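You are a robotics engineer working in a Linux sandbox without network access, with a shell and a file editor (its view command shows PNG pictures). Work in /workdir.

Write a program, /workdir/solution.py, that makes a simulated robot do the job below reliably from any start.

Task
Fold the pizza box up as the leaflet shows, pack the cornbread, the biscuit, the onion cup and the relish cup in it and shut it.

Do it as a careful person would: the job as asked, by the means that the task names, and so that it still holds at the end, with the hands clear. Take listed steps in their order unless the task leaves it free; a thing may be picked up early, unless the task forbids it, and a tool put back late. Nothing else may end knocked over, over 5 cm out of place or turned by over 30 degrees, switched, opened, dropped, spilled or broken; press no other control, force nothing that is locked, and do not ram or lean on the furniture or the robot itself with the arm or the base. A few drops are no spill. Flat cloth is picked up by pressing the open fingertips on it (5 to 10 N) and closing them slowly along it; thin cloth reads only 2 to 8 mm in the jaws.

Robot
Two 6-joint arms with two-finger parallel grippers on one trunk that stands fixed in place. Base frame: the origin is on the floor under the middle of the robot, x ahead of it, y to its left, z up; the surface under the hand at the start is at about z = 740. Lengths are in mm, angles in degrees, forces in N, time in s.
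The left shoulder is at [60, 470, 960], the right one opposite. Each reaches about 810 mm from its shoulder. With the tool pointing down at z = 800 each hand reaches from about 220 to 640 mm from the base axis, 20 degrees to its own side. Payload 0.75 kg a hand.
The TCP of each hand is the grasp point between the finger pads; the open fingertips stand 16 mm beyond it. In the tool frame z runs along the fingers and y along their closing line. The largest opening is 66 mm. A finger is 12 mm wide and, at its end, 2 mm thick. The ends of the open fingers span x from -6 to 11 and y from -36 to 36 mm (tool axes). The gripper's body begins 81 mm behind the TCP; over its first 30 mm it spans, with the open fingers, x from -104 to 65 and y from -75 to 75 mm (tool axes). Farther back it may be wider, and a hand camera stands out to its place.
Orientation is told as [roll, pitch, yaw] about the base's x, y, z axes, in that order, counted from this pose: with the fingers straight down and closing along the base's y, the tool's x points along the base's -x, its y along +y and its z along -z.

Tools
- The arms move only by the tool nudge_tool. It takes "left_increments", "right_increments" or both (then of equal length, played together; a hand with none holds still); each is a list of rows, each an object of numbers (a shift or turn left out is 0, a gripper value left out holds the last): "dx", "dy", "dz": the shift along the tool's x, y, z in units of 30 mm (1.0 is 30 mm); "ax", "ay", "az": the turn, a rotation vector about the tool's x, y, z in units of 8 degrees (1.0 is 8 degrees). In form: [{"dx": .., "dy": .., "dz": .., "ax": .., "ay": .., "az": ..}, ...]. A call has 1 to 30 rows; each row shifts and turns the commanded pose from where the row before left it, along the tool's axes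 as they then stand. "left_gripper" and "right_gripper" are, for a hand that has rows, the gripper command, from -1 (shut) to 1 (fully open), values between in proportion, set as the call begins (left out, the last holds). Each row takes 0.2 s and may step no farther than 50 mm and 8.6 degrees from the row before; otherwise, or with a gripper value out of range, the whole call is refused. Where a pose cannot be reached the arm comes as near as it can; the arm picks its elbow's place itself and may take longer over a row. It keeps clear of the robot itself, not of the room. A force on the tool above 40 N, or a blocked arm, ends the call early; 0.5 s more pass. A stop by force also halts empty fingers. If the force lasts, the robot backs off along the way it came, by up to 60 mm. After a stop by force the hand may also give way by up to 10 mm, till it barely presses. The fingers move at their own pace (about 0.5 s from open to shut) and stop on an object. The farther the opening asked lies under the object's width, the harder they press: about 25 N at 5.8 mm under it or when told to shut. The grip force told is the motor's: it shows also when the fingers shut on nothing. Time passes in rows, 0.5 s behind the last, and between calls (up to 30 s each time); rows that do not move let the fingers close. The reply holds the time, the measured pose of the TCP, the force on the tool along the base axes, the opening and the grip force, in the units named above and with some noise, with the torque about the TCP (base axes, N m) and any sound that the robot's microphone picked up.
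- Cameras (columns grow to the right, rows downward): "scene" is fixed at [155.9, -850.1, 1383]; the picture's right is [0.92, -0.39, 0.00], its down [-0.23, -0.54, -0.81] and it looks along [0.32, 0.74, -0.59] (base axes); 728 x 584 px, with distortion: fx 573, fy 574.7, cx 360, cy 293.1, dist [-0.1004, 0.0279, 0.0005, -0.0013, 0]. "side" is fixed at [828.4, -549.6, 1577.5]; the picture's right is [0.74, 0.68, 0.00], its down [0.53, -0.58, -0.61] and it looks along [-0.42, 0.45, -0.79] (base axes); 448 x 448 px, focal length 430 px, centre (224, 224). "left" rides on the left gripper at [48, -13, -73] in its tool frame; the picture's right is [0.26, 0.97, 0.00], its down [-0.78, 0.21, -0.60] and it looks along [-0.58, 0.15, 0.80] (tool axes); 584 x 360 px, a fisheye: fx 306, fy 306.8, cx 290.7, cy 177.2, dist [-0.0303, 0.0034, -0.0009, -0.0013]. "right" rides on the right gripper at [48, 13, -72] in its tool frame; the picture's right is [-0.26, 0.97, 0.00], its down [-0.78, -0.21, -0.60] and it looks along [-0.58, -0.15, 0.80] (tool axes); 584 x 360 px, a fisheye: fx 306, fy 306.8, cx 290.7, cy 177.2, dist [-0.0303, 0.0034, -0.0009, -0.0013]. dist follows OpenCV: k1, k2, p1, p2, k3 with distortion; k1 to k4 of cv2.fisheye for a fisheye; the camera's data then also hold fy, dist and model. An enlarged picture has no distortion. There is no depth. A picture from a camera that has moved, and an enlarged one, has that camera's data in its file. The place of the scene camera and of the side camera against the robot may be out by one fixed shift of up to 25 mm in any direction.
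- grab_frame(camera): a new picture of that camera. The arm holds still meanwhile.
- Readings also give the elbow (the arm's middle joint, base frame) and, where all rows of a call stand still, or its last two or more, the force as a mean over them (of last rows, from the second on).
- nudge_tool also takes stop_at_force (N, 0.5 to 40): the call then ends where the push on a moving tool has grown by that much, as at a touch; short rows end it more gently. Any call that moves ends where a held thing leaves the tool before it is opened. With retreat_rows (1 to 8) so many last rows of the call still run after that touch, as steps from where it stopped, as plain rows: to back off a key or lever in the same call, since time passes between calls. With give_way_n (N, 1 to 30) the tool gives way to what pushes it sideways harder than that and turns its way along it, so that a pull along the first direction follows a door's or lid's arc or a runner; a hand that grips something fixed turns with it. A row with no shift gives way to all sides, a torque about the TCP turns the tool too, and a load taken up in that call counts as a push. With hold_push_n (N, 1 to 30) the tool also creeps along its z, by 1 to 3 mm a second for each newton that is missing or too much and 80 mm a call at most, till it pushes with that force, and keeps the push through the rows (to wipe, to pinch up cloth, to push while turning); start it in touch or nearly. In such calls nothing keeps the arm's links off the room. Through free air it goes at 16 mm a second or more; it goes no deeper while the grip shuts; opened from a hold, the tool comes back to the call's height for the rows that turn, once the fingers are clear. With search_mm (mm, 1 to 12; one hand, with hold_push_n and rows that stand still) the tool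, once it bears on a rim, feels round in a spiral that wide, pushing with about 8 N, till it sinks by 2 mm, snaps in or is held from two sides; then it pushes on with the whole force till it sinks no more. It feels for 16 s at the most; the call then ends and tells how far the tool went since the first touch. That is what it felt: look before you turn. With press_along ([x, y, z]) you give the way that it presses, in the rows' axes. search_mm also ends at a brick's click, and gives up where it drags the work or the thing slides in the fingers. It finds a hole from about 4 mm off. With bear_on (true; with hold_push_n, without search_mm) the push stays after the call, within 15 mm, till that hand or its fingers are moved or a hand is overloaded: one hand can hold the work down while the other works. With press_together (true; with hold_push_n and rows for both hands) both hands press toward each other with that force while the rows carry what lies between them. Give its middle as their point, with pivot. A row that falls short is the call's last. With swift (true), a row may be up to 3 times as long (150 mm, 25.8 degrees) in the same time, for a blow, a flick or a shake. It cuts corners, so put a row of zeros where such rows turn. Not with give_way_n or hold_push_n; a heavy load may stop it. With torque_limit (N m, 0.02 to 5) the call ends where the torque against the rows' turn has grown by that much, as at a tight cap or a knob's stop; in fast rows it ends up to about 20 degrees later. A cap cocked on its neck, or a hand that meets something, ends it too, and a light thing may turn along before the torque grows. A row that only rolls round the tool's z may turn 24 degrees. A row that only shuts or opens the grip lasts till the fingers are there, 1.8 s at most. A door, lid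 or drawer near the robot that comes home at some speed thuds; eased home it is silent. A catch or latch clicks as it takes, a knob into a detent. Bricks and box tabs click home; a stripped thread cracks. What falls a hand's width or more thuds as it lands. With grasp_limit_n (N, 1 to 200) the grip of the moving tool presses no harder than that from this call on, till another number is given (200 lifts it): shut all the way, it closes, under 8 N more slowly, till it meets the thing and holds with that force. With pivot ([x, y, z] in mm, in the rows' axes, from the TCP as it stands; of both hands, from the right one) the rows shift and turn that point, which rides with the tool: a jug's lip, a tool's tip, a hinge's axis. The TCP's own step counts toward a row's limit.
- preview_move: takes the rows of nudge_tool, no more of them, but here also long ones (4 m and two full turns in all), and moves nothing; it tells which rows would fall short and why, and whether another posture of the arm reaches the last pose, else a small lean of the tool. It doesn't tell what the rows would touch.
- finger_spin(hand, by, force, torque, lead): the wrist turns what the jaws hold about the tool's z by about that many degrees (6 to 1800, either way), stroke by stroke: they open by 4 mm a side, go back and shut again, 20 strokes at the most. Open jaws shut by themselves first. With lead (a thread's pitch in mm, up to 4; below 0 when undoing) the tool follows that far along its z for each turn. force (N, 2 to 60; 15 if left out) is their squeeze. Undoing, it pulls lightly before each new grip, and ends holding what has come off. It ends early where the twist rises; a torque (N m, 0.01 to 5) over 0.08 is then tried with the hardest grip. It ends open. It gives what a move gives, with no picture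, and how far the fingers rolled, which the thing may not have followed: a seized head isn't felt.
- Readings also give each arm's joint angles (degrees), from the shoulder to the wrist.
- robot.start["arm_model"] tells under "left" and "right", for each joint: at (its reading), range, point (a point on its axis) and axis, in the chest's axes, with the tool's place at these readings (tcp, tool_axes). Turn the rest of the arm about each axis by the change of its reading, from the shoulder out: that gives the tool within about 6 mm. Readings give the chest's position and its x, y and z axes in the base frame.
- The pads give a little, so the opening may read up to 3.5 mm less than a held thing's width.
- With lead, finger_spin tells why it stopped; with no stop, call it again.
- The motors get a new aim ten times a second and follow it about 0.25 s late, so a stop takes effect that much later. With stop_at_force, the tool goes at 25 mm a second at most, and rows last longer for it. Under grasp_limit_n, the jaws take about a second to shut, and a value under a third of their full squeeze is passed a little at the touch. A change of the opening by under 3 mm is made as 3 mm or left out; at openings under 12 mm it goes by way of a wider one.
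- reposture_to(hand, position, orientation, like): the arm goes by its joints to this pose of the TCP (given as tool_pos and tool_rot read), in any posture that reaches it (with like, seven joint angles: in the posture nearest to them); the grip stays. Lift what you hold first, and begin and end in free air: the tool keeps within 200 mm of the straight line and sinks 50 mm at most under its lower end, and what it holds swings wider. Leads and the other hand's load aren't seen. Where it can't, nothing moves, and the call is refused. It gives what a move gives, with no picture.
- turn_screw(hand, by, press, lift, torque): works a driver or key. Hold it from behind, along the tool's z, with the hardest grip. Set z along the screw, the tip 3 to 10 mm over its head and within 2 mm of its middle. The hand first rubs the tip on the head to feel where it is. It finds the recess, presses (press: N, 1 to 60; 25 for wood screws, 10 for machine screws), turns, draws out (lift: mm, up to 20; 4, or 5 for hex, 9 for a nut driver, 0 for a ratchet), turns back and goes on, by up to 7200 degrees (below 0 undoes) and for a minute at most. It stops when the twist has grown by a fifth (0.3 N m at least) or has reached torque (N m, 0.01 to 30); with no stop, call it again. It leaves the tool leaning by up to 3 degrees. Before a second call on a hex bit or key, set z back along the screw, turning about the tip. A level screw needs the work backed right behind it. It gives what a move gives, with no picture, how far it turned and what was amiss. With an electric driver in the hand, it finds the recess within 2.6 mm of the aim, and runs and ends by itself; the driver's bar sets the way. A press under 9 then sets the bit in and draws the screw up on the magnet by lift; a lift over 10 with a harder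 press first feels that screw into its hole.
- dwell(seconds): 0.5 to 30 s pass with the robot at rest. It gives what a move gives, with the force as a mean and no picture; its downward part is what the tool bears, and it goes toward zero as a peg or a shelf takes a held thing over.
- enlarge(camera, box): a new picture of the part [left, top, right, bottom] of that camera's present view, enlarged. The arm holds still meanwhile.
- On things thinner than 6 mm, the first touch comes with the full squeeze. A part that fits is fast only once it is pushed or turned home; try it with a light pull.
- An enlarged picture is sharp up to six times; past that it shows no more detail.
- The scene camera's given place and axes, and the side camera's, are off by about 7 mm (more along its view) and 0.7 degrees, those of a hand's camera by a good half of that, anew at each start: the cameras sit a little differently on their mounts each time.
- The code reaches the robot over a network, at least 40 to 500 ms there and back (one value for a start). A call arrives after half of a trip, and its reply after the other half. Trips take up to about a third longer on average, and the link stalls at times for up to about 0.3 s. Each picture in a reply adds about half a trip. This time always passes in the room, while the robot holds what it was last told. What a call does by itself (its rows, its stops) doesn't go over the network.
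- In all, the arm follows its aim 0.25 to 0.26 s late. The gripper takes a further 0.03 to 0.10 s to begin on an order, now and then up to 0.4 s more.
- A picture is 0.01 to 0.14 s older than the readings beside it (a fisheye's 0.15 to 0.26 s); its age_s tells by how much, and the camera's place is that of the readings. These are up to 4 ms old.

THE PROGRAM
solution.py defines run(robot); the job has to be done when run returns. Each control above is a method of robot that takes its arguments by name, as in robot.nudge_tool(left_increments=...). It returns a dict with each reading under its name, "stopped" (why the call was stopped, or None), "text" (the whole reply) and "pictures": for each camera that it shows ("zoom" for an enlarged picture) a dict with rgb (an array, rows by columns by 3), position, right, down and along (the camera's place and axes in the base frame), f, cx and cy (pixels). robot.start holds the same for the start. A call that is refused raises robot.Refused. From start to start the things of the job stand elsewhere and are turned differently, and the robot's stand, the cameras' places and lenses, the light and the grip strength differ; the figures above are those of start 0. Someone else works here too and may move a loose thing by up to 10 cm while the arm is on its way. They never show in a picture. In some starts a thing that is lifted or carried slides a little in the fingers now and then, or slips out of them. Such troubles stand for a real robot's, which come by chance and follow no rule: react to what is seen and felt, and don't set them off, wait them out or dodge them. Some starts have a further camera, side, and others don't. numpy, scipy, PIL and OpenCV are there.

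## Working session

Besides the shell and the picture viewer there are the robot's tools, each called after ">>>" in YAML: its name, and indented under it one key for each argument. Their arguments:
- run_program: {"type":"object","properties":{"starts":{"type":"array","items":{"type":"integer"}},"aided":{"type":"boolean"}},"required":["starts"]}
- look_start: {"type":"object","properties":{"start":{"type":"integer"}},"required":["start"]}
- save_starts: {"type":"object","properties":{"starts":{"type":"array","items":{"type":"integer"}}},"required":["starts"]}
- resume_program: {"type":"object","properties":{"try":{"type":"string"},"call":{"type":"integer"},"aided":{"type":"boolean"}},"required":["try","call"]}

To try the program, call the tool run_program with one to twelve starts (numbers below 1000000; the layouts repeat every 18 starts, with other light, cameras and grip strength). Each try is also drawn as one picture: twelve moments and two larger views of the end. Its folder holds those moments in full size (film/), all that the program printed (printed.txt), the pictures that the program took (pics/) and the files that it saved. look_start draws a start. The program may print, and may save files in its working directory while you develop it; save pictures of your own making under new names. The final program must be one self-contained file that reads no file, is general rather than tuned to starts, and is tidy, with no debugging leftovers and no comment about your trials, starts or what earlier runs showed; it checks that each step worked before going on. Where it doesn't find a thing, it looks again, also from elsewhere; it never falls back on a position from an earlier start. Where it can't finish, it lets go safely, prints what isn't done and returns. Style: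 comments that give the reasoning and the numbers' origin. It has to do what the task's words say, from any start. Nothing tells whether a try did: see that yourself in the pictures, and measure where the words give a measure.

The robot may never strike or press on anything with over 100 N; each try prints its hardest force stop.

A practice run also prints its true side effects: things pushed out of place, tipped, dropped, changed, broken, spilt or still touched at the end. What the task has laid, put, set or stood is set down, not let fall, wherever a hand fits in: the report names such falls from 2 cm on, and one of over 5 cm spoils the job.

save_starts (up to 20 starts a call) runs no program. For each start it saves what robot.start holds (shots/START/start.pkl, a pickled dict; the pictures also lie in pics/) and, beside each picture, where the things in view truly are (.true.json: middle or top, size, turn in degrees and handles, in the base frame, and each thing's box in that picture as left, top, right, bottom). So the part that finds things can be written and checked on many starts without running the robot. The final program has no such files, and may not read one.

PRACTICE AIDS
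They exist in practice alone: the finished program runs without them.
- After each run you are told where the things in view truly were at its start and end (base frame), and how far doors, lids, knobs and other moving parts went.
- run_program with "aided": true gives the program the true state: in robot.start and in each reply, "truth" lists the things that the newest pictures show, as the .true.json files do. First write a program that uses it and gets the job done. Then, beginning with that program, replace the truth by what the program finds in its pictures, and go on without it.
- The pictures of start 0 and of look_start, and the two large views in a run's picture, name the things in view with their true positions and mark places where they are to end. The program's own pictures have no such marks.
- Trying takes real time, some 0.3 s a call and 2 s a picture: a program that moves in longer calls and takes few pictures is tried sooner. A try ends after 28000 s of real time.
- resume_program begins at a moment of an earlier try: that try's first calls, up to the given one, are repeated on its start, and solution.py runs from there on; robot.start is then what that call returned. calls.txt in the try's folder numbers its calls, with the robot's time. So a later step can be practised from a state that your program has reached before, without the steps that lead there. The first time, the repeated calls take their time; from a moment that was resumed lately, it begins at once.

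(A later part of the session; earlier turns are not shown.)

```bash
cd /workdir; cat src/d_food.py src/e_bench.py src/h_pack.py src/j_job.py
```

```text
# -------------------------------------------------------------------- food

# Sizes, profiles and tints are as measured in the pictures.  A profile lists rings
# round the food as (inset, depth under its top).  A tint is the mean and the spread
# of log(red / blue) and of log(purple / green); glare bleaches both.  The slots (box
# axes) leave room for the fingers between the foods, and for the lid's flaps.
Food = namedtuple("Food", "name length width height is_round profile tint slot")
CUP_RIM = ((1.5, 0),)
FOODS = (Food("cornbread", 55, 50, 28, False, ((0.3, 1), (0.3, 27)),
              ((0.75, -0.17), (0.35, 0.07)), (-34, -40)),
         Food("biscuit", 52, 52, 27, True, ((6, 2), (2.5, 5), (0.7, 10), (0.7, 21), (3, 26)),
              ((0.25, -0.03), (0.22, 0.04)), (33, -40)),
         Food("onion cup", 49, 49, 28, True, CUP_RIM, ((-0.05, 0.24), (0.16, 0.12)), (-33, 28)),
         Food("relish cup", 49, 49, 28, True, CUP_RIM, ((-0.03, -0.2), (0.16, 0.12)), (33, 28)))


def top_rim(food, count=48):
    """Points round the food's top, from its middle, and the way out at each."""
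    angles = (np.arange(count) + 0.5) * 360 / count
    out = np.c_[cos(angles), sin(angles), 0 * angles]
    half = vec(food.width, food.length, 0) / 2
    if food.is_round:
        return out * half, out
    square = out / np.abs(out).max(1)[:, None]
    return square * half, np.trunc(square * 1.001)


def white_line(view, pixels, across, margin):
    """How clearly a cup's white rim, 3 mm wide, passes near each pixel (-1 to 1)."""
    def shade(mm):
        return sample(view.shade, pixels + across * mm)

    line = np.maximum(shade((margin - 1) / 2), shade((1 - margin) / 2))
    return sum(np.tanh((line - shade(side * (margin + 1.5))) / 0.2) for side in (-1, 1)) / 2


def colour_step(view, pixels, way):
    step = sample(view.colour, pixels - way) - sample(view.colour, pixels + way)
    return np.abs(step.mean(-1)) + 3 * np.abs(step[..., 0] - step[..., 2])


def food_merit(food, views, box, poses, margin, count):
    """How well the pictures show the food at each pose (its top's middle, its yaw and
    two tilts): 1 for a clear edge within `margin` mm all round and the right tint."""
    axes = Rotation.from_euler("zyx", poses[:, 3:], degrees=True).as_matrix()
    rim, out = (np.einsum("nij,kj->nki", axes, part) for part in top_rim(food, count))
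    middle, up = poses[:, None, :3], axes[:, None, :, 2]
    inset, depth = np.array(food.profile, float).T
    edge, tint, seen = 0, 0, 0
    for view in views:
        # Of the rings, the outline is the one that lies farthest out from this camera.
        sight = view.pose[0] - middle - rim
        ring = np.argmax((dot(sight, out) / dot(sight, up))[..., None] * depth - inset, -1)
        if not food.is_round:  # its top's sharp edge shows against its own side, too
            ring[:, ::2] = 0
        points = middle + rim - out * inset[ring, None] - up * depth[ring, None]
        pixels = view.project(points)
        across, along = (view.project(points + way) - pixels for way in (out, np.cross(up, out)))
        if food.profile == CUP_RIM:
            clarity = white_line(view, pixels, across, margin)
        else:  # an outline changes the colour across it, and not along it
            across, along = (colour_step(view, pixels, way * margin) for way in (across, along))
            clarity = (across - 1.5 * along) / (across + along + 0.1)
        # Near cameras count for more, and none where the box is in the way.
        distance = norm(poses[:, :3] - view.pose[0])
        weight = (box.first_hit(view.pose[0], poses[:, :3])[0] > distance) * np.minimum(
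            2, view.picture["f"] / distance)
        weight = weight[:, None] * sample(view.clear, pixels) / count
        inside = sample(view.colour, (pixels + view.project(middle)) / 2)
        edge += dot(weight, clarity)
        tint += (weight[..., None] * inside).sum(1) @ np.array([(1, 0, -1), (0.5, -1, 0.5)]).T
        seen += weight.sum(1)
    odd = norm((tint / (seen[:, None] + 1e-6) - food.tint[0]) / food.tint[1])
    # A food stands on the board, in the box or on the pan, tilted if on the pan's rim.
    awry = norm(np.c_[(poses[:, 2] - box.origin[2] - 31) / 9, poses[:, 4:] / 15])
    return edge / (seen + 0.4) - 0.06 * odd ** 2 - 0.03 * awry ** 2


def find_food(food, views, box, middle, reach):
    """The likeliest places of the food within `reach` (x, y) of a point, the best first.
    Each is a merit and a place: the middle of the food's top and its yaw."""
    def refine(pose, spread, margins):
        """Try poses at random, and draw them together round the best tenth."""
        scatter = np.diag(np.square(spread))
        for margin in margins:
            poses = dice.multivariate_normal(pose, scatter, 300)
            merits = food_merit(food, views, box, poses, margin, 32)
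            best = np.argsort(-merits)[:30]
            pose, scatter = poses[best].mean(0), 0.25 * scatter + np.cov(poses[best].T)
        return merits[best].mean(), pose[:4]

    dice, is_square = np.random.default_rng(0), not food.is_round
    xs, ys = (np.arange(at - half, at + half + 1, 6) for at, half in zip(middle, reach))
    poses = np.array([(x, y, middle[2], yaw, 0, 0) for x in xs for y in ys
                      for yaw in (range(0, 90, 18) if is_square else [0])])
    merits = np.concatenate([food_merit(food, views, box, part, 4, 16)
                             for part in np.array_split(poses, 1 + len(poses) // 3000)])
    finds = []
    for _ in range(3):
        pose = poses[merits.argmax()]
        merits[norm(poses[:, :2] - pose[:2]) < 15] = -np.inf
        for quarter in range(1 + is_square):  # which side is the longer shows only close up
            finds.append(refine(pose + (0, 0, 0, 90 * quarter, 0, 0), (3, 3, 3, 8 * is_square, 7, 7),
                                (4, 3, 3, 2, 2, 1.5, 1.2, 1, 1, 1)))
    return sorted(finds, key=lambda find: -find[0])


# ------------------------------------------------------------ keeping track

# The middle of what both arms reach on the board.
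WORK_MIDDLE = vec(425, -110, 752)
# Where each hand looks at the blank from: its tip's place from that middle, its turn
# about the vertical and its tilts about y and x.  They span the postures of the work.
CALIBRATION_POSES = {
    "right": [(-60, -330, 170, 80, 0, 10), (0, -380, 150, 90, 0, 35), (40, -260, 140, 90, 35, 0),
              (50, -120, 150, 140, 0, 0), (-80, -180, 80, 110, -10, 0),
              (-110, -60, 140, 90, -40, 0), (-110, -250, 130, 90, -40, 0),
              (-130, -200, 150, 10, 0, 0), (-120, -20, 160, -20, 0, 5)],
    "left": [(-90, 260, 130, 0, 0, -45), (-140, 170, 150, -10, 0, -10),
             (-60, 200, 90, -50, 0, -10), (-20, 150, 150, -60, -10, -17),
             (-130, 170, 130, -90, -25, -15), (40, 230, 150, -130, 0, -10),
             (0, 300, 130, -90, 0, -35), (-60, 260, 170, -80, 0, -10)]}


def doubts(place=0, height=0, pitch=0, yaw=0, creases=0):
    """Standard deviations for the box's values."""
    return Box(np.r_[place, place, height, pitch, pitch / 3, yaw, [creases] * (Box.SIZE - 6)])


class Bench:
    """The two arms, and what is known of the box between them."""

    def __init__(self, robot):
        self.rig = Rig(robot)
        self.left, self.right = self.rig.arms["left"], self.rig.arms["right"]
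        self.eyes = Eyes(self.rig)
        self.box = Box(np.r_[WORK_MIDDLE, np.zeros(Box.SIZE - 3)])
        self.board_edge = None
        self.wary = True  # whether a mere glance may break off a step

    def match(self, views, box):
        met, seen = self.eyes.agreement(views, box)
        return met.sum() / (seen.sum() + 1)

    def calibrate(self):
        """Find the blank and, on it, the errors of both arms and all cameras."""
        self.eyes, views = Eyes(self.rig), []
        for arm in (self.right, self.left):
            self.stand_back(arm, 400)
        for arm in (self.left, self.right):
            for *place, spin, about_y, about_x in CALIBRATION_POSES[arm.name]:
                aim = Aim(WORK_MIDDLE + place, turn(Y, about_y) @ turn(UP, spin) @ DOWN)
                arm.travel(arm.lean(aim, X, about_x))
                self.rig.wait(0.5)
                views.append(self.eyes.view(arm.name))
            self.eyes.find_fingertips([view for view in views if view.arm is arm])
            self.stand_back(arm, 400)
        for view in views:
            view.settle(view.corrected(self.eyes.errors[view.camera], np.zeros(6)))
        views += [self.eyes.view(camera) for camera in self.rig.fixed_cameras]
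        box, _ = self.eyes.search(views[::-2], self.box, 220, 20, 20)
        for view in views:  # uncalibrated, each picture puts the blank somewhere else
            view.jitter[:3] = box.origin - self.eyes.search([view], box, 70, 0, 10)[0].origin
        box, _ = self.eyes.fit(views, box, doubts(30, 3, yaw=5).values,
                               (15, 15, 8, 4, 2, 1.5), calibrate=True)
        # If the blank was moved meanwhile, no one calibration explains all pictures.
        astray = [view for view in views if norm(view.jitter[:3]) > 2.5]
        if len(astray) > 1 or self.match(views, box) < 0.75:
            raise StepFailed("the pictures of the blank do not agree")
        for arm in (self.left, self.right):
            arm.misreading = self.eyes.errors[arm.name][6:]
            arm.rest_here()
        self.box, self.board_edge = box, self.eyes.find_board_edge(views, box)

    def stand_back(self, arm, distance=None):
        """Lift the hand out of the work, to where its camera overlooks the box."""
        side = np.sign(SHOULDER[arm.name][1])
        if distance is None:
            lid_begun = max(self.box[name] for name in LID_FLAPS) > 20
            distance = 400 if arm is self.right and lid_begun else 240
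        _, y, z = self.box.origin
        arm.let_go()
        if arm.aim.point[2] < z + 110:
            arm.lift(z + 110 - arm.aim.point[2])
        aim = Aim(vec(370, y + side * distance, z + 240), ACROSS[arm.name])
        arm.travel(arm.lean(aim, X, -10 * side), OPEN)
        arm.confirm_command()

    def glance(self, *hands):
        return [self.eyes.view(camera) for camera in (*self.rig.fixed_cameras, *hands)]

    def check_still(self, arm):
        """Someone may have moved the box while the hand was on its way to it."""
        if self.wary:
            views = self.glance(arm.name)
            here, elsewhere = (self.eyes.search(views, self.box, reach, yaw_reach, 8)[1]
                               for reach, yaw_reach in ((8, 8 / 3), (104, 16)))
            if elsewhere > 1.25 * here + 5:
                raise StepFailed("the box has been moved")

    def look(self, *creases, hands=("left", "right"), lifted=False):
        """Bring the model up to date.  The named creases may stand at any angle."""
        doubt = doubts(3, 3, 3, 2, 0.2) if lifted else doubts(8, 0, 0, 3, 0.2)
        for crease in (*creases, "back wall"):
            doubt[crease] = 4
        self.rig.wait(0.5)  # a picture is up to 0.26 s older than the readings beside it
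        views, fits = self.glance(*hands), []
        for reach, yaw_reach, pitch in ((20, 4, 4), (128, 24, 8)):
            box, _ = self.eyes.search(views, self.box, reach, yaw_reach, pitch)
            if "lid" in creases:
                box = self.eyes.scan_lid(views, box)
            box, _ = self.eyes.fit(views, box, doubt.values, (8, 4))
            for crease in creases:
                box = self.eyes.scan(views, box, crease)
            box, _ = self.eyes.fit(views, box, doubt.values, (4, 2.5, 1.5))
            fits.append((self.match(views, box), box))
            if fits[-1][0] > 0.65:
                break
        match, box = max(fits, key=lambda fit: fit[0])
        if match < 0.45:
            raise StepFailed("the box is not to be made out")
        self.box = box


# ------------------------------------------------------------------ packing

GENTLE = 3.5  # soft food dents from 7 N on, and the grip overshoots a little at the touch
GRIP_DEPTH = 10  # of the pads under the food's top: the fingertips then clear the pan's rim
CARRY = 72  # takes a food from the board over the front wall with 15 mm to spare
# Where the left hand overlooks its side of the table from, counted from WORK_MIDDLE.
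SURVEY = (-40, 160, 170), (50, 330, 170), (-30, 430, 170), (30, 540, 190)


class Packer(Lid):
    """Packs the food with the left hand.  A food's place is its top's middle and its yaw."""

    def __init__(self, robot):
        super().__init__(robot)
        self.places = {}
        self.mistaken = {food: [] for food in FOODS}  # places that a close look ruled out

    def survey(self):
        """Seek the foods whose place is not known, in the box and out of it."""
        views = []
        for place in SURVEY:
            self.left.travel(self.left.lean(Aim(WORK_MIDDLE + place, ACROSS["left"]), X, 18), OPEN)
            self.rig.wait(0.5)
            views.append(self.eyes.view("left"))
        views += self.glance()
        middle = vec(460, 130, self.box.origin[2] + 33)  # of all that the left hand reaches
        for food in FOODS:
            if food not in self.places:
                for merit, place in find_food(food, views, self.box, middle, (260, 350)):
                    if merit > 0.08 and all(norm(place[:2] - at) > 10 for at in self.mistaken[food]):
                        self.places.setdefault(food, place)

    def find_again(self, food, near):
        """Look from close by, where a food has a merit of 0.25 to 0.8.  Someone may have
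        moved it by 10 cm."""
        self.rig.wait(0.5)
        finds = find_food(food, self.glance("left"), self.box, near, (102, 102))
        merit, place = max(((merit - norm((place - near)[:2]) / 1000, place)
                            for merit, place in finds), key=lambda find: find[0])
        if merit < 0.18:
            raise StepFailed(f"the {food.name} is not where it was")
        place[3] = near[3] + (0 if food.is_round else (place[3] - near[3] + 90) % 180 - 90)
        return place

    def plan_grip(self, food, place):
        """Aims for taking the food and for putting it down, with one tilt, so that it
        stays level.  Of those in reach, the one with most room round the fingers."""
        things = np.vstack([self.box.points(EDGE_OWNER, EDGE_PLACE)] + [
            at[:3] + top_rim(other)[0] @ turn(UP, at[3]).T for other, at in self.places.items()])
        yaws = (np.arange(-90, 121, 10) if food.is_round else
                place[3] % 90 + np.arange(-180, 91, 90))
        options = []
        for yaw in yaws:
            lengthwise = not food.is_round and abs(sin(yaw - place[3])) > 0.5
            for tilt in range(0, 45, 4):
                axes = turn(X, -tilt) @ ACROSS["left"]
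                take = Aim(place[:3] - UP * GRIP_DEPTH, turn(UP, yaw) @ axes, PADS)
                put = self.box.aim((*food.slot, CARD + food.height - GRIP_DEPTH), axes, PADS)
                if all(self.left.reaches(raised(aim, z)) for aim in (take, put) for z in (0, CARRY)):
                    merit = min(room(take, things), 10) - tilt / 8 - abs(yaw) / 30 - 3 * lengthwise
                    options.append((merit, take, put))
        if not options:
            raise StepFailed(f"the {food.name} is out of reach")
        return max(options, key=lambda option: option[0])[1:]

    def reach_for(self, food):
        """Go down round the food once it is seen from just above to be still there."""
        if food not in self.places:
            self.survey()
        if food not in self.places:
            raise StepFailed(f"the {food.name} is nowhere to be seen")
        place = self.places.pop(food)
        for _ in range(4):
            take, put = self.plan_grip(food, place)
            self.left.travel(raised(take, CARRY + 10), OPEN)
            self.left.move(raised(take, 40), step=15)
            self.mistaken[food].append(place[:2])
            miss = self.find_again(food, place) - place
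            place = place + miss
            if norm(miss[:2]) < 7 and abs(miss[3]) < 10:
                self.mistaken[food].clear()
                take = Aim(take.point + miss[:3], turn(UP, miss[3]) @ take.axes, PADS)
                self.left.home_in(raised(take, 24), 6)
                lead = self.left.aim.point - raised(take, 24).point
                self.left.home_in(take, 8, lead * (1, 1, 0))
                return take, put
            self.left.lift(CARRY - 30)
        raise StepFailed(f"the {food.name} does not keep its place")

    def holds(self, food):
        return self.left.opening > food.width - 12

    def pack(self, food):
        left = self.left

        def check():
            self.rig.wait(0.5)
            if not self.holds(food):
                raise StepFailed(f"the {food.name} is not in the hand")

        take, put = self.reach_for(food)
        left.jaws(0, 8, grasp_limit_n=GENTLE)
        # The food hangs the lower the higher the fingers have really come to lie on it.
        take, put = (raised(aim, left.where(PADS)[2] - take.point[2]) for aim in (take, put))
        height = put.point[2] - CARD + CARRY
        over = [raised(aim, height - aim.point[2]) for aim in (take, put)]
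        try:
            check()
            left.move(over[0], *over, check=check)
            left.move(raised(put, 36), step=12, check=check)
            self.check_still(left)
            left.move(put, step=6, check=check)
            check()
        except StepFailed:
            if self.holds(food):
                left.move(raised(left.aim, height - left.aim.point[2]))
                left.move(over[0], over[0], take, step=15)
            raise
        finally:
            left.jaws(max(food.width, left.opening + 2) + 8, 5)
            left.move(raised(left.aim, 50), step=12, grasp_limit_n=200)
        left.shift(vec(0, 15, 5))  # brings the whole food into the hand's picture
        self.places[food] = self.find_again(food, np.r_[put.point + UP * GRIP_DEPTH, 0])

    def is_packed(self, food):
        if food not in self.places:
            return False
        off = self.places[food][:3] - self.box.at(*food.slot, CARD + food.height)
        return norm(off[:2]) < 15 and abs(off[2]) < 9


# ------------------------------------------------------------------ the job

# `creases` are those that the step may leave at any angle; `first` is a step that
# puts the box where this one needs it.
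Step = namedtuple("Step", "name act is_done creases first", defaults=((), None))
TRIES = 4


class Job(Packer):
    def bent(self, least, *creases):
        return all(self.box[crease] > least for crease in creases)

    def fold(self, name, act, least, creases, first):
        return Step(name, act, partial(self.bent, least, *creases), creases, first)

    def shift(self, act, x, y, slack):
        """The step that slides the box to a place, unless it is within `slack` (x, y, yaw)."""
        return Step("slide the box into place", partial(act, x, y), lambda: np.all(
            np.abs(self.box.values[[0, 1, 5]] - (x, y, 0)) < slack))

    def is_shut(self):
        # A flap that was left outside would lie flat on a wall's top and prop the lid up.
        return abs(self.box["back wall"] + self.box["lid"] - 182) < 5 and self.bent(45, *LID_FLAPS)

    def plan(self):
        """The leaflet's steps in their order.  The places are where both arms reach."""
        yield Step("find the blank", self.calibrate, lambda: self.board_edge is not None)
        # To be hooked, the blank has to overhang the board by 6 mm or more.
        x = min(402, self.edge_x(-140) + HALF_WIDTH + WALL - 12)
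        yield self.fold("start the sides", self.roll, 10, ["far side", "near side"],
                        self.shift(self.slide_blank, x, -205, (5, 15, 4)))
        in_reach = partial(self.shift, self.slide_blank, 388, -205)
        yield Step("lay the lid flat", self.flatten_back, lambda: self.box["back wall"] < 3)
        for s, slack in ((FAR, 22), (NEAR, 13)):
            side = SIDE_NAME[s] + " side"
            yield self.fold("raise the " + side, partial(self.raise_side, s), 70, [side],
                            in_reach((slack, 15, 5)))
        for e, s in ((BACK, NEAR), (BACK, FAR), (FRONT, NEAR), (FRONT, FAR)):
            ear = f"{SIDE_NAME[s]} {END_NAME[e]} ear"
            yield self.fold("fold in the " + ear, partial(self.fold_ear, s, e), 72, [ear],
                            in_reach((15, 15, 6)))
        yield Step("crease the front wall", self.crease_front,
                   lambda: self.box["wall top"] + self.box["inner wall"] > 35,
                   ["front wall", "inner wall"])
        yield Step("roll the inner wall into its slots", self.roll_inner_wall,
                   lambda: self.rig.clicks > 0 and self.bent(84, "front wall"),
                   ["front wall", "inner wall"],
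                   self.shift(self.slide_by_side, *self.front_place, (22, 15, 6)))
        in_reach = self.shift(self.slide_by_front, *self.front_place, (22, 22, 7))
        yield self.fold("bend up the lid's flaps", self.bend_lid_flaps, 60, LID_FLAPS, in_reach)
        for s in (FAR, NEAR):
            wing = SIDE_NAME[s] + " wing"
            yield self.fold(f"set the {wing} upright", partial(self.overbend_wing, s), 84, [wing],
                            in_reach)
        by_food = partial(self.shift, self.slide_by_front, max(380, self.edge_x(-60) + 60), -58)
        yield self.fold("crease the back wall", self.crease_back, 30, ["back wall", "lid"],
                        by_food((12, 12, 4)))
        for food in FOODS:
            yield Step("pack the " + food.name, partial(self.pack, food),
                       partial(self.is_packed, food), first=by_food((25, 20, 12)))
        yield Step("shut the lid", self.shut_lid, self.is_shut, ["back wall", "lid", *LID_FLAPS],
                   by_food((25, 20, 12)))

    def clear_hands(self):
        self.stand_back(self.right)
        self.stand_back(self.left)

    def take_stock(self, creases):
        """Stand back and look; if the box is not made out, look from elsewhere."""
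        for distance in (None, 330, 200):
            try:
                self.stand_back(self.right)
                self.stand_back(self.left, distance)
                return self.look(*creases)
            except StepFailed as trouble:
                print(f"Trouble (look at the box): {trouble}")
        raise StepFailed("lost sight of the box")

    def do(self, step):
        """Act, stand back and look, till the step is seen to be done."""
        for attempt in range(TRIES):
            if step.is_done():
                return
            if step.first:
                self.do(step.first)
            self.wary = attempt < TRIES - 1
            try:
                step.act()
            except StepFailed as trouble:
                print(f"Trouble ({step.name}): {trouble}")
                self.right.let_go()
                self.left.let_go()
            if self.board_edge is not None:
                self.take_stock(step.creases)
        if not step.is_done():
            raise StepFailed(f"could not {step.name}")
```

```bash
cd /workdir; cat src/f_fold.py
```

```text
# ------------------------------------------------------------------ folding

# A crease springs back to 0.5 of the angle that it was bent to, or to 0.59 of it
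# when it has been held there for some 7 s.  So each fold is bent well past upright.
KEPT, SETTING_TIME = 0.59, 7
MID = CARD / 2  # the creases' axes lie in the middle of the card


def on_side(s, y, angle, radius):
    """Point of a side wall that stands at this angle, in box axes."""
    return vec(s * (HALF_WIDTH + radius * cos(angle)), y, MID + radius * sin(angle))


def on_inner_wall(x, front, top, inner, radius, off=0):
    """Point of the inner wall, or `off` it, for the three front creases' angles."""
    links = ((WALL, front), (WALL_TOP, front + top), (radius, front + top + inner),
             (off, front + top + inner - 90))
    return vec(x, HALF_LENGTH, MID) + sum(size * vec(0, cos(a), sin(a)) for size, a in links)


class Tray(Bench):
    """Folds the lower half of the box."""

    def hold_down(self, arm, point, axes, force, opening=OPEN):
        aim = self.box.aim(point, axes)
        arm.travel(raised(aim, 85), opening)
        arm.move(raised(aim, 6), step=12)
        self.check_still(arm)
        arm.move(aim, step=2)
        arm.press(-UP * force)

    def edge_x(self, y):
        return np.polyval(self.board_edge, y)

    @property
    def front_place(self):
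        """Where the left hand reaches the front wall best, with the lid on the board."""
        return max(385, self.edge_x(-250) + 65), -120

    def slide_blank(self, x, y):
        """Slide the blank under the fingertips, which hold it a little better than the
        board does: it follows them for four fifths of the way.  To turn it takes two hands."""
        box, goal = self.box, Box(self.box.values)
        goal.values[[0, 1, 5]] = x, y, 0
        ears_in = max(box["near back ear"], box["far back ear"]) > 30  # then keep behind them
        holds = {self.right: ((-10, -165 if ears_in else -120, CARD + 1), turn(Y, -10) @ DOWN)}
        helping = (-10, 175, CARD + 1), self.left.radial(box.at(-10, 175, 0), 30)
        if abs(box.values[5]) > 2.5 and self.left.reaches(box.aim(*helping)):
            holds[self.left] = helping
        for arm, hold in holds.items():
            self.hold_down(arm, *hold, 10)
        way = goal.values - box.values
        shares = steps(0, 1.25, 2 + int(norm(way[:2]) / 5 + abs(way[5])))
        self.rig.play({arm: [Box(box.values + way * k).aim(*hold, TIP, -UP * 10) for k in shares]
                       for arm, hold in holds.items()})
        self.box = goal

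    def roll(self):
        """Start both side creases.  Flat card offers no grip but where it overhangs: the
        left hand hooks that edge and rolls the blank up about the pinned far side, then
        pinches the near side and keeps it upright while it lays the base down again."""
        left, right, box, y = self.left, self.right, self.box, 65
        hook = finger(ACROSS["left"], -X)

        def reach(point, spot, ramp, wish):
            """The fingers' ramp under the card is as steep as the robot's platform allows."""
            for slope in np.arange(ramp, -12, -1):
                aim = left.lean(box.aim(point, turn(Y, -slope) @ ACROSS["left"], spot),
                                box.axes @ turn(Y, -slope) @ X, wish)
                if left.clears_platform(aim):
                    break
            return aim

        def edge(angle):
            # The near side lags: it bends by a sixth of the roll under the load.
            seated = min(1, angle / 25)
            point = vec(HALF_WIDTH, y, MID) + sum(size * vec(-cos(a), 0, sin(a)) for size, a in (
                (2 * HALF_WIDTH, angle), (43.5 - 12 * seated, 1.18 * angle),
                (8.5 - 7 * seated, 1.18 * angle - 90)))
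            return reach(point, hook, np.interp(angle, (4, 12), (13, 25)), -18 - angle / 8)

        self.hold_down(right, (102, -50, CARD + 1), turn(Y, 10) @ DOWN, 18)
        beside = reach((-152, y, -5), hook, 13, -18)
        left.travel(raised(beside, 65))
        left.move(beside, step=10)
        self.check_still(left)
        left.move(reach((-135, y, -6), hook, 13, -18), step=5)
        left.move(*map(edge, np.r_[1:6, 6:55:2]), step=10)
        left.close_onto_finger()
        self.check_grip(left, "the near side")
        self.rig.wait(2)
        right.press(ZERO)
        right.shift(box.axes @ vec(33, 0, 46), step=8)
        right.shift(vec(-5, -100, 80))
        left.move(reach((-HALF_WIDTH, y, 38), TIP, 0, -20), step=12)
        self.rig.wait(2)
        left.move(reach((-113, y, 32), TIP, 25, -20), step=8)
        left.jaws(OPEN)
        left.shift(vec(0, 40, 88))
        box["near side"], box["far side"], box["back wall"] = 46, 26, 8
        box.origin[1] += 8

    def check_grip(self, arm, what, layers=1):
        """One layer of card reads 2 mm in the jaws, the doubled front wall 8.4 mm."""
        least, most = (1, 7) if layers == 1 else (5, 13)
        for _ in range(4):
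            if least < arm.opening < most:
                return
            self.rig.wait(1)
        raise StepFailed(f"the {arm.name} hand does not hold {what}")

    def flatten_back(self):
        """A back wall that has risen in the roll would be in the way of the ears."""
        self.hold_down(self.right, (0, -143, CARD + 1), ACROSS["right"], 8)
        self.rig.wait(3)
        self.box["back wall"] = self.box["lid"] = 0

    def raise_side(self, s):
        """Push a side upright with one pad, then pinch it and bend it on by the wrist."""
        left, right, box, name = self.left, self.right, self.box, SIDE_NAME[s] + " side"
        pad = finger(ACROSS["right"], s * X, back=22)

        def at(angle, radius=31, spot=TIP):
            axes = turn(Y, s * (90 - max(angle, 80))) @ turn(X, 3 if s == FAR else 14)
            return box.aim(on_side(s, -62, angle, radius), axes @ ACROSS["right"], spot)

        astride = at(max(box[name], 26), WALL, pad)
        astride = astride._replace(point=astride.point + box.axes @ X * s * 17)
        right.travel(raised(astride, 70), OPEN)
        self.hold_down(left, (-10 * s, 70, CARD + 1), left.radial(box.at(0, 70, 0), 38), 18)
        right.move(astride, step=8)
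        right.move(*(at(a, WALL, pad) for a in np.linspace(max(box[name], 26), 93, 12)), step=6)
        right.close_onto_finger(at(90, spot=finger(ACROSS["right"], s * X)))
        self.check_grip(right, "the " + name)
        left.lift(30)
        left.move(left.aim._replace(point=box.at(-20, 130, 100)))
        right.move(*map(at, range(95, 141, 5)))  # at 140 the ears meet the end walls
        self.rig.wait(3)
        right.move(*map(at, range(134, 79, -6)))
        right.jaws(50)
        box[name] = 79

    def fold_ear(self, s, e):
        """Pinch an ear from above and swing it in by a roll of the wrist."""
        left, right, box = self.left, self.right, self.box
        name, most = f"{SIDE_NAME[s]} {END_NAME[e]} ear", 145 if e == FRONT else 150

        def at(angle):
            # The ear of a side that still leans out has to be lifted over the card.
            way = vec(-s * sin(angle), e * cos(angle), 0)
            hinge = vec(s * 94, e * 93, 30 + 5 * min(1, angle / 7) + 2 * sin(angle))
            return box.aim(hinge + 42 * way, tool_axes(-UP, np.cross(UP, -s * way)))

        # The left hand holds the front flap down, out of the right hand's swing.
        if (s, e) == (FAR, FRONT):
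            self.hold_down(left, (-45, 185, CARD + 1), left.radial(box.at(-45, 185, 0), 30), 16)
        else:
            self.hold_down(left, (66, 194, CARD + 1), turn(UP, -72) @ turn(Y, -37) @ DOWN, 22, 34)
        first = max(box[name], 0)
        right.travel(raised(at(first), 55), 40)
        right.move(at(first), step=10)
        right.jaws(0)
        self.check_grip(right, "the " + name)
        right.move(*map(at, steps(first, most, 22)))
        self.rig.wait(3 if e == FRONT else SETTING_TIME)
        right.move(*map(at, steps(most, 85, 10)))
        right.jaws(30)
        box[name] = 84

    def pinch_near_side(self):
        """Gives the grip's point and axes, in box axes."""
        grip = on_side(NEAR, 15, 80, 31), turn(Y, -10) @ ACROSS["right"]
        self.right.travel(raised(self.box.aim(*grip), 70), 40)
        self.right.move(self.box.aim(*grip), step=10)
        self.check_still(self.right)
        self.right.jaws(0)
        self.check_grip(self.right, "the near side")
        return grip

    def slide_by_side(self, x, y):
        grip = self.pinch_near_side()
        self.box.values[[0, 1, 5]] = x, y, 0
        self.right.move(self.box.aim(*grip), step=8)

    def take_front_flap(self):
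        """Lift the box by its near side, so that the left hand gets round the flat front
        flap, and set it down where that hand reaches it best."""
        left, right, box = self.left, self.right, self.box
        grip, axes = self.pinch_near_side()
        laid = Box(box.values)
        laid.values[[0, 1, 5]] = *self.front_place, 0

        def carried(base, share):
            tilt, pivot = turn(X, 14 * share) @ turn(Y, -3 * share), -HALF_LENGTH * Y
            return base.aim(pivot + tilt @ (grip - pivot) + UP * 20 * share, tilt @ axes)

        def flap(share):
            point = vec(0, 180, 78) * share + on_inner_wall(0, 28, 10.5, 10.5, 30) * (1 - share)
            return laid.aim(point, turn(X, -41 - 19 * share) @ DOWN)

        try:
            right.move(carried(box, 1), carried(laid, 1), step=8)
            self.box = laid
            left.travel(laid.aim((0, 250, 115), turn(X, -60) @ DOWN), OPEN)
            left.move(flap(1), step=8)
            left.jaws(0)
            self.check_grip(left, "the front flap")
            self.rig.play({right: [carried(laid, k) for k in steps(1, 0, 10)],
                           left: [flap(k) for k in steps(1, 0, 10)]})
        finally:
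            right.move(carried(self.box, 0), step=8)
        right.jaws(40)
        laid["front wall"], laid["wall top"], laid["inner wall"] = 24, 11, 11

    def hold_base(self):
        self.hold_down(self.right, (15, -42, 7), turn(X, 28) @ ACROSS["right"], 24, 44)

    def crease_front(self):
        """Break in the front wall's crease and the first crease of its top."""
        self.take_front_flap()
        self.stand_back(self.right)
        self.look(hands=["right"])
        self.hold_base()

        def bend(*stages):
            """Each stage: the front wall's angle, the bend at its top, and a push down
            the wall, which makes the first of the top's two creases take that bend."""
            def at(front, top, push):
                tilt = 90 - front - top
                axes = turn(X, -tilt) @ turn(Y, -np.interp(tilt, (0, 30), (23, 0))) @ DOWN
                return self.box.aim(on_inner_wall(0, front, top / 2, top / 2, 30), axes, TIP,
                                    -push * vec(0, cos(front), sin(front)))

            for start, end in zip(stages, stages[1:]):
                self.rig.play({self.left: [at(*stage) for stage in steps(start, end, 6)]})

        bend((28, 21, 0), (35, 14, 0), (60, 14, 0), (84, 14, 4), (76, 26, 13), (62, 43, 13),
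             (45, 65, 13), (20, 95, 10))
        self.rig.wait(3)
        bend((20, 95, 10), (25, 75, 0), (45, 52, 0), (38, 52, 0))
        self.left.jaws(30)
        self.left.lift(50)
        self.box["front wall"], self.box["wall top"], self.box["inner wall"] = 30, 53, 1

    def roll_inner_wall(self):
        """Tip the inner wall over the ears with one finger, pinch it against the front
        wall and press its tabs into the slots."""
        left, box = self.left, self.box

        def at(front, over, tilt, push_y, push_z, opening, off=2.5):
            axes = turn(X, -tilt) @ turn(Y, -np.interp(tilt, (0, 25), (29, 0))) @ DOWN
            top = min(over, 85)
            return box.aim(on_inner_wall(-48, front, top, over - top, 43, off), axes,
                           finger(DOWN, -Y, max(opening, 9)), (0, push_y, push_z))

        def advance(start, *stages):
            for *end, opening, count in stages:
                self.rig.play({left: [at(*stage, opening) for stage in steps(start, end, count)]},
                              {left: opening})
                start = end
            return start

        self.hold_base()
        stage = box["front wall"], box["wall top"] + box["inner wall"], 32, 0, 0
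        left.travel(raised(at(*stage, 58, off=15), 40), 58)
        left.move(at(*stage, 58, off=15), step=10)
        stage = advance(stage, (82, 80, 5, -3, -1, 58, 20), (81, 102, 0, 2, -7, 58, 8),
                        (78, 122, 0, 3, -8, 58, 8))
        # The wall now rides on the ears; a steady push draws the sides in till it sinks.
        self.wait_until(lambda: left.where(left.aim.spot)[2] < box.origin[2] + 48, 100,
                        "the inner wall sticks on the ears")
        advance(stage, (85, 140, 0, 3, -7, 48, 8), (89, 152, 0, 2, -5, 36, 6),
                (90, 165, 0, 0, -4, 22, 6), (90, 180, 0, 0, -4, 0, 4))
        self.wait_until(lambda: left.opening < 10, 40, "the inner wall does not close")
        self.check_grip(left, "both walls", layers=2)
        # The tabs stand on the base.  Dragging the wall down catches them in the slots.
        left.move(at(90, 180, 0, 13, -13, 9))
        self.rig.play({left: [at(90, 180, 0, 13, -13, w) for w in (12, 16, 20, 20)]}, {left: 20})
        self.rig.wait(3)
        left.move(at(90, 180, 0, 16, -18, 20))
        self.rig.wait(3)
        left.press(ZERO)
        left.jaws(50)
        left.move(box.aim((-78, 95, 90), turn(Y, -29) @ DOWN))
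        box["front wall"], box["wall top"], box["inner wall"] = 90, 90, 90
        for side in SIDE_NAME.values():
            box[side + " side"] = box[side + " front ear"] = 89
        self.press_tabs_home()

    def press_tabs_home(self):
        """Press on the wall's top with the flanks of both fingers till the tabs click."""
        left = self.left
        flank = self.box.aim((0, 91, 60), turn(X, -40) @ ACROSS["left"], vec(11.5, 0, 2))
        left.travel(raised(flank, 40), OPEN)
        left.move(flank, step=4)
        self.check_still(left)
        for force in (10, 18, 25, 29):
            left.press(-UP * force)
            self.rig.wait(4)

    def wait_until(self, ready, seconds, trouble):
        for _ in range(seconds // 4):
            self.rig.wait(4)
            if ready():
                return
        raise StepFailed(trouble)
```

```bash
cd /workdir; cat src/g_lid.py; cat dev/wrap.py dev/mk.py
```

```text
def on_lid(x, back, lid, radius, off):
    """Point `off` the lid's outer face, for the angles of back wall and lid."""
    links = (WALL, back), (radius, back + lid), (MID + off, back + lid - 90)
    return vec(x, -HALF_LENGTH, MID) + sum(size * vec(0, -cos(a), sin(a)) for size, a in links)


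class Lid(Tray):
    """Folds the lid and shuts it."""

    def clamped(self, pitch=0):
        """The left hand's grip on the front wall, with the box tipped up on its front edge."""
        tilt, pivot = turn(X, -pitch), (HALF_LENGTH + MID) * Y
        return self.box.aim(pivot + tilt @ (vec(-25, 93, 22) - pivot), tilt @ turn(Y, -8) @ DOWN)

    def clamp(self):
        self.left.travel(self.box.aim((-35, 93, 85), turn(Y, -10) @ DOWN), 50)
        self.left.move(self.clamped(), step=10)
        self.check_still(self.left)
        self.left.jaws(0)
        self.check_grip(self.left, "the front wall", layers=2)

    def bend_lid_flaps(self):
        """Tip the box up, so that the lid stands free, and bend its flaps in the air."""
        left, right, laid = self.left, self.right, self.box
        self.clamp()
        arc = [self.clamped(pitch) for pitch in np.linspace(-1, 36, 13)]
        try:
            left.move(*arc[1:])
            left.press(-UP * 10)
            # The box lags 3 degrees behind the hand, and the lid sags 3 more.
            self.box = Box(laid.values)
            self.box.values[3], self.box["back wall"] = -33, laid["back wall"] - 5
            self.box.origin[:] += laid.at(0, 98, 0) - self.box.at(0, 98, 0)
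            right.travel(right.lean(laid.aim((-150, -280, 380), DOWN), X))
            self.look(hands=["right"], lifted=True)
            for name in LID_FLAPS:
                if laid[name] < 60:
                    laid[name] = self.bend_lid_flap(name)
            right.travel(laid.aim((0, -420, 330), ACROSS["right"]), OPEN)
        finally:
            self.box = laid
            left.move(*(aim._replace(force=-UP * 3) for aim in arc[::-1]))

    def bend_lid_flap(self, name):
        """Pinch a flap and swing it about its crease; gives the angle that it will keep."""
        right, panel = self.right, PANELS[PANEL_INDEX[name]]
        lid_axes, lid_shift = (part[PANEL_INDEX["lid"]] for part in self.box.placed())
        s = panel.outward[0]
        # A wing is taken slantwise from the lid's end, so that the hand passes the other.
        hinge, aside, radius, slant, most = (
            (vec(s * WING_HINGE, -291, MID), -Y, 26, 27 - 4 * s, 128) if s else
            (panel.hinge + UP * MID, X, 22, 90, 135))

        def at(angle, flip, back=0, over=0):
            way = panel.outward * cos(angle) + UP * sin(angle)
            face = UP * cos(angle) - panel.outward * sin(angle)
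            behind = way * sin(slant) + aside * cos(slant)
            return Aim(lid_shift + lid_axes @ (hinge + way * radius + behind * back + UP * over),
                       lid_axes @ tool_axes(-behind, flip * face))

        flip = min((1, -1), key=lambda f: max(abs(right.joints_for(at(a, f))[5])
                                              for a in range(0, most, 10)))
        first = self.box[name]
        right.travel(at(first, flip, 55, 50), OPEN)
        right.move(at(first, flip, 55))
        right.move(at(first, flip), step=10)
        right.jaws(0)
        try:
            self.check_grip(right, "the " + name)
            right.move(*(at(a, flip) for a in steps(first, most, 25)))
            self.rig.wait(SETTING_TIME)
            first = KEPT * most
            right.move(*(at(a, flip) for a in steps(most, first, 9)))
        finally:
            right.jaws(40)
            ways_out = [at(first, flip, back, back / 2) for back in (90, 75, 60, 45)]
            right.move(next(filter(right.reaches, ways_out), ways_out[-1]))
        return first

    def overbend_wing(self, s):
        """A wing only finds its way into the box if it keeps 90 degrees.  One fingertip
        holds the lid down while the other finger folds the wing almost flat onto it."""
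        right, name = self.right, SIDE_NAME[s] + " wing"

        def at(opening, tilt, push):
            return self.box.aim((s * (WING_HINGE - 42), -250, CARD + 2),
                                turn(Y, -s * tilt) @ turn(X, -12) @ ACROSS["right"],
                                finger(ACROSS["right"], -s * X, opening), -UP * push)

        def run(stages):
            for start, end in zip(stages, stages[1:]):
                self.rig.play({right: [at(end[0], *rest) for _, *rest in steps(start, end, 4)]},
                              {right: end[0]})

        stages = [(OPEN, 0, 9), (OPEN, 10, 9), (58, 22, 9), (50, 34, 9), (42, 44, 9),
                  (34, 48, 10), (26, 48, 11), (20, 48, 12), (15, 48, 13)]
        self.clamp()
        self.left.press(-UP * 8)
        right.travel(raised(at(*stages[0]), 85), OPEN)
        right.move(raised(at(*stages[0]), 6), step=10)
        right.move(at(OPEN, 0, 0), at(*stages[0]), step=2)
        run(stages)
        self.rig.wait(SETTING_TIME)
        run(stages[::-2])
        self.left.let_go()
        self.box[name] = 93

    def behind_lid(self, back, lid, slope, radius):
        """The right fingertips on the lid's outer face, pointing `slope` under the level."""
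        point = on_lid(32, back, lid, radius, 5 * abs(cos(back + lid - slope)))
        return self.box.aim(point, turn(X, 90 - slope) @ ACROSS["right"])

    def push_lid(self, *stages):
        for start, end in zip(stages, stages[1:]):
            self.right.move(*(self.behind_lid(*stage) for stage in steps(start, end, 9)))

    def leave_lid(self, stage):
        """Where the right hand waits, clear of the lid, in line with this stage."""
        aim = self.behind_lid(*stage)
        return aim._replace(point=aim.point - aim.axes[:, 2] * (235 - stage[3]))

    def slide_by_front(self, x, y):
        self.clamp()
        self.box.values[[0, 1, 5]] = x, y, 0
        self.left.move(self.clamped(), step=8)

    def tuck_back_ears(self):
        """An ear that sticks out over the back wall's crease would jam that wall, so the
        shut fingers push each of them some 20 degrees past square with their flank."""
        def at(s, y, z):
            return self.box.aim((s * 46, y, z), turn(X, 20) @ ACROSS["right"])

        self.right.travel(at(FAR, -128, 90), 0)
        for s in (FAR, NEAR):
            self.right.move(at(s, -128, 22), step=10)
            self.right.move(at(s, -85, 22), at(s, -85, 22), at(s, -128, 22), step=5)
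        self.right.move(at(NEAR, -128, 110))

    def crease_back(self):
        """Break in the two creases of the back wall while the empty box can be clamped.
        The lid then stays up far enough for the right hand to get behind it."""
        left, right, under = self.left, self.right, (21, 0, 13, 125)
        self.clamp()
        self.tuck_back_ears()
        arc = [self.clamped(pitch)._replace(force=-UP * 10) for pitch in np.linspace(0, 24, 9)]
        right.travel(raised(self.leave_lid(under), 45), OPEN)
        right.move(self.leave_lid(under))
        left.move(*arc)
        right.move(self.behind_lid(*under))
        left.move(*arc[::-1])
        stages = [(48, 0, 13, 125), (85, 7, 40, 125), (91, 28, 50, 125)]
        self.push_lid(under, stages[0])
        # By now the back wall stands at 38 degrees, or at 20 if an ear jams it.  Going on
        # would then bend the lid's crease so far that the wings would foul the ears.
        self.box = self.eyes.scan_lid(self.glance("right"), self.box)
        if self.box["back wall"] > 27 or not self.wary:
            self.push_lid(*stages)
            self.rig.wait(SETTING_TIME)
            self.push_lid(*stages[:0:-1], (48, 0, 13, 150))
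            self.box["back wall"], self.box["lid"] = 39, 12
        self.push_lid((48, 0, 13, 150), (28, 0, 13, 165))
        right.move(self.leave_lid((28, 0, 13, 165)))
        left.let_go()
        left.lift(70)
        self.press_tabs_home()  # all the clamping lets the inner wall ride up a little

    def sink_flap(self):
        """Lower the lid till the fingertips on it are 84 mm high: the flap's edge is then
        a centimetre under the front wall's top.  Tells whether it got there."""
        for lid in range(74, 87, 2):
            self.right.move(self.behind_lid(90, lid, 60, 125), step=2)
            if self.right.where()[2] < self.box.origin[2] + 84:
                return True
        return False

    def shut_lid(self):
        """The right hand swings the lid over; the left keeps the box from sliding away
        and then shoehorns the lid's flap in behind the front wall."""
        left, right, box = self.left, self.right, self.box

        def fingers(x, y, z):
            return box.aim((x, y, z), turn(X, -35) @ ACROSS["left"], vec(-3, 0, 16))

        under = min(28, box["back wall"] - 8), 0, 13, 165
        left.travel(fingers(-10, 120, 80), OPEN)
        left.move(fingers(-10, 108, 45), step=10)
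        self.check_still(left)
        left.move(fingers(-10, 98, 45), step=3)
        right.travel(self.leave_lid(under), OPEN)
        right.move(self.behind_lid(*under))
        self.push_lid(under, (48, 0, 13, 160), (85, 7, 40, 145), (91, 28, 50, 135),
                      (90, 45, 55, 130), (90, 70, 60, 125))
        left.move(fingers(-32, 104, 45), fingers(-32, 104, 66), step=6)
        for depth in (79, 75, 72):
            left.move(fingers(-32, depth, 66), step=4)
            if self.sink_flap():
                break
            left.move(fingers(-32, 112, 66), step=6)
            right.move(self.behind_lid(90, 64, 60, 125), self.behind_lid(90, 70, 60, 125), step=5)
        left.move(fingers(-32, 160, 90))
        right.move(self.behind_lid(90, 90, 60, 125), step=3)
        right.press(-UP * 10)
        self.rig.wait(SETTING_TIME + 1)
        box["back wall"], box["lid"], box["lid flap"] = 90, 91, 88

# ======== DEV WRAPPER
import pickle as _pk, traceback as _tb, time as _tm
np.set_printoptions(precision=1,suppress=True,linewidth=220)
_LOG=dict(pics=[],states={},looks=[],calls=[]);_N=[0];_T={}
_TN={'near side':'right side','far side':'left side','near front ear':'right front ear','far front ear':'left front ear','near back ear':'right back ear','far back ear':'left back ear','near wing':'right lid wing','far wing':'left lid wing'}
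_ab=lambda n:{'far wing':'fwg'}.get(n,''.join(w[0] for w in n.split()))
_call=Rig.call
def _c(self,control,**a):
    t=_tm.time();_call(self,control,**a);k=a.get('camera',control);_T[k]=_T.get(k,0)+_tm.time()-t;_N[0]+=1;r=self.reply
    lite={k:v for k,v in r.items() if k!='pictures'}
    if control=='grab_frame':
        c=a['camera'];_LOG['pics'].append(dict(lite,n=_N[0],camera=c,pictures={c:{k:v for k,v in r['pictures'][c].items() if k!='rgb'}}))
    else:
        lite.pop('truth',0);_LOG['calls'].append(dict(lite,n=_N[0],aims={h:tuple(m.aim) for h,m in self.arms.items()},at={h:m.where(m.aim.spot) for h,m in self.arms.items()},moved=[h for h in self.arms if h+'_increments' in a],line=[(f.name,f.lineno) for f in _tb.extract_stack() if hasattr(Job,f.name)],truth=r.get('truth'),box=None if _JOB.box is None else _JOB.box.values.copy()))
    ex=[l for l in r['text'].split('\n') if l.startswith('heard') or 'out of reach' in l]
    if r['stopped'] or ex: print('  !!',_N[0],(r['stopped'] or '')[:110],ex)
Rig.call=_c
def _truth(pics):
    T={t['name'].replace('pizza box ',''):t for p in pics for t in p.get('truth') or []}
    return T,{p.name:T[_TN.get(p.name,p.name)]['now'] for p in PANELS[1:] if _TN.get(p.name,p.name) in T}
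_M=[0];_match=Job.match
def _m(self,*a):
    _M[0]=_match(self,*a);return _M[0]
Job.match=_m
if hasattr(Job,'look'):
    _look=Job.look
    def _l(self,*a,**k):
        i=len(_LOG['pics']);e=dict(n=_N[0],before=self.box.values.copy(),args=a,kw=k,first=i,errors=dict(self.eyes.errors),by=_tb.extract_stack()[-2].name);_LOG['looks'].append(e)
        try: return _look(self,*a,**k)
        finally:
            e.update(last=len(_LOG['pics']),after=self.box.values.copy());T,A=_truth(_LOG['pics'][i:]);t=T.get('pizza box',{});b=self.box
            print(_N[0],'m%.2f'%_M[0],b.values[[0,1,5]],t.get('centre',[])[:2],t.get('yaw',0)%360-180,' '.join(f"{_ab(p.name)}={b[p.name]:.0f}"+(f"/{A[p.name]:.0f}" if abs(A.get(p.name,b[p.name])-b[p.name])>1.5 else '') for p in PANELS[1:] if p.name in a or abs(A.get(p.name,b[p.name])-b[p.name])>6))
    Job.look=_l
def _save(j):
    return _pk.dumps(dict(errors=j.eyes.errors,box=None if j.box is None else j.box.values,arms={h:(tuple(a.aim),a.sent,a.lead,a.misreading) for h,a in j.rig.arms.items()},places={f.name:p for f,p in j.places.items()},rest={k:v for k,v in vars(j).items() if k not in('rig','left','right','eyes','box','places')}))
def _load(j,s):
    s=_pk.loads(s);j.eyes.errors=s['errors'];j.box=None if s['box'] is None else Box(s['box']);vars(j).update(s['rest']);j.places={f:s['places'][f.name] for f in FOODS if f.name in s.get('places',{})}
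    for h,(aim,*r) in s['arms'].items(): a=j.rig.arms[h];a.aim=Aim(*aim);a.sent,a.lead,a.misreading=r
def run(robot):
    try: _run(robot)
    except Exception as e: print('WRAPPER',repr(e))
    print('\n'*3000)
def _run(robot):
    global _JOB
    robot.start.setdefault('pictures',{});_JOB=j=Job(robot);go=_FROM is None;t0=_tm.time()
    if _STATE: _load(j,bytes.fromhex(_STATE));_N[0]=_CALL;j.rig.fixed_cameras=[c for c in j.eyes.errors if c not in SHOULDER]
    if _NOSIDE: j.rig.fixed_cameras=['scene']
    try:
        for step in j.plan():
            name=step.name
            go=go or _FROM in name
            if not go: continue
            _LOG['states'][name]=(_N[0],_save(j));print('==',name,_N[0],'t%.0f'%j.rig.reply['clock'],'real%.0f'%(_tm.time()-t0))
            if _TO and _TO in name: break
            j.do(step)
        else: print('== ALL DONE',_N[0],'real%.0f'%(_tm.time()-t0))
    except Exception as e:
        print('FAILED',_N[0],repr(e),[(f.name,f.lineno) for f in _tb.extract_tb(e.__traceback__)][1:])
        for c in j.eyes.errors: j.rig.call('grab_frame',camera=c)
    print({k:round(v) for k,v in _T.items()},'cpu',round(_tm.process_time()))
    _LOG['states']['end']=(_N[0],_save(j));_pk.dump(_LOG,open('log.pkl','wb'))
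"""python3 dev/mk.py [run=053_start0] [from=stage] [to=stage] [noside=1] [final=1] [extra=file]"""
import sys,glob,pickle
o=dict(a.split('=') for a in sys.argv[1:])
s=''.join(open(f).read() for f in sorted(glob.glob('/workdir/src/*.py')))
if 'final' not in o:
    st='';call=0
    if 'run' in o:
        L=pickle.load(open(glob.glob(f"/workdir/runs/{o['run']}*/log.pkl")[0],'rb'))
        call,st=[v for k,v in L['states'].items() if o.get('state',o['from']) in k][0];st=st.hex();print('resume at call',call)
    s+='\nTRIES=%s\n'%o.get('tries',3)
    if 'extra' in o: s+=open(o['extra']).read()
    s+=open('/workdir/dev/wrap.py').read()+f"_FROM,_TO,_CALL,_NOSIDE={o.get('from')!r},{o.get('to')!r},{call},{'noside' in o}\n_STATE={st!r}\n"
open('/workdir/solution.py','w').write(s)
```

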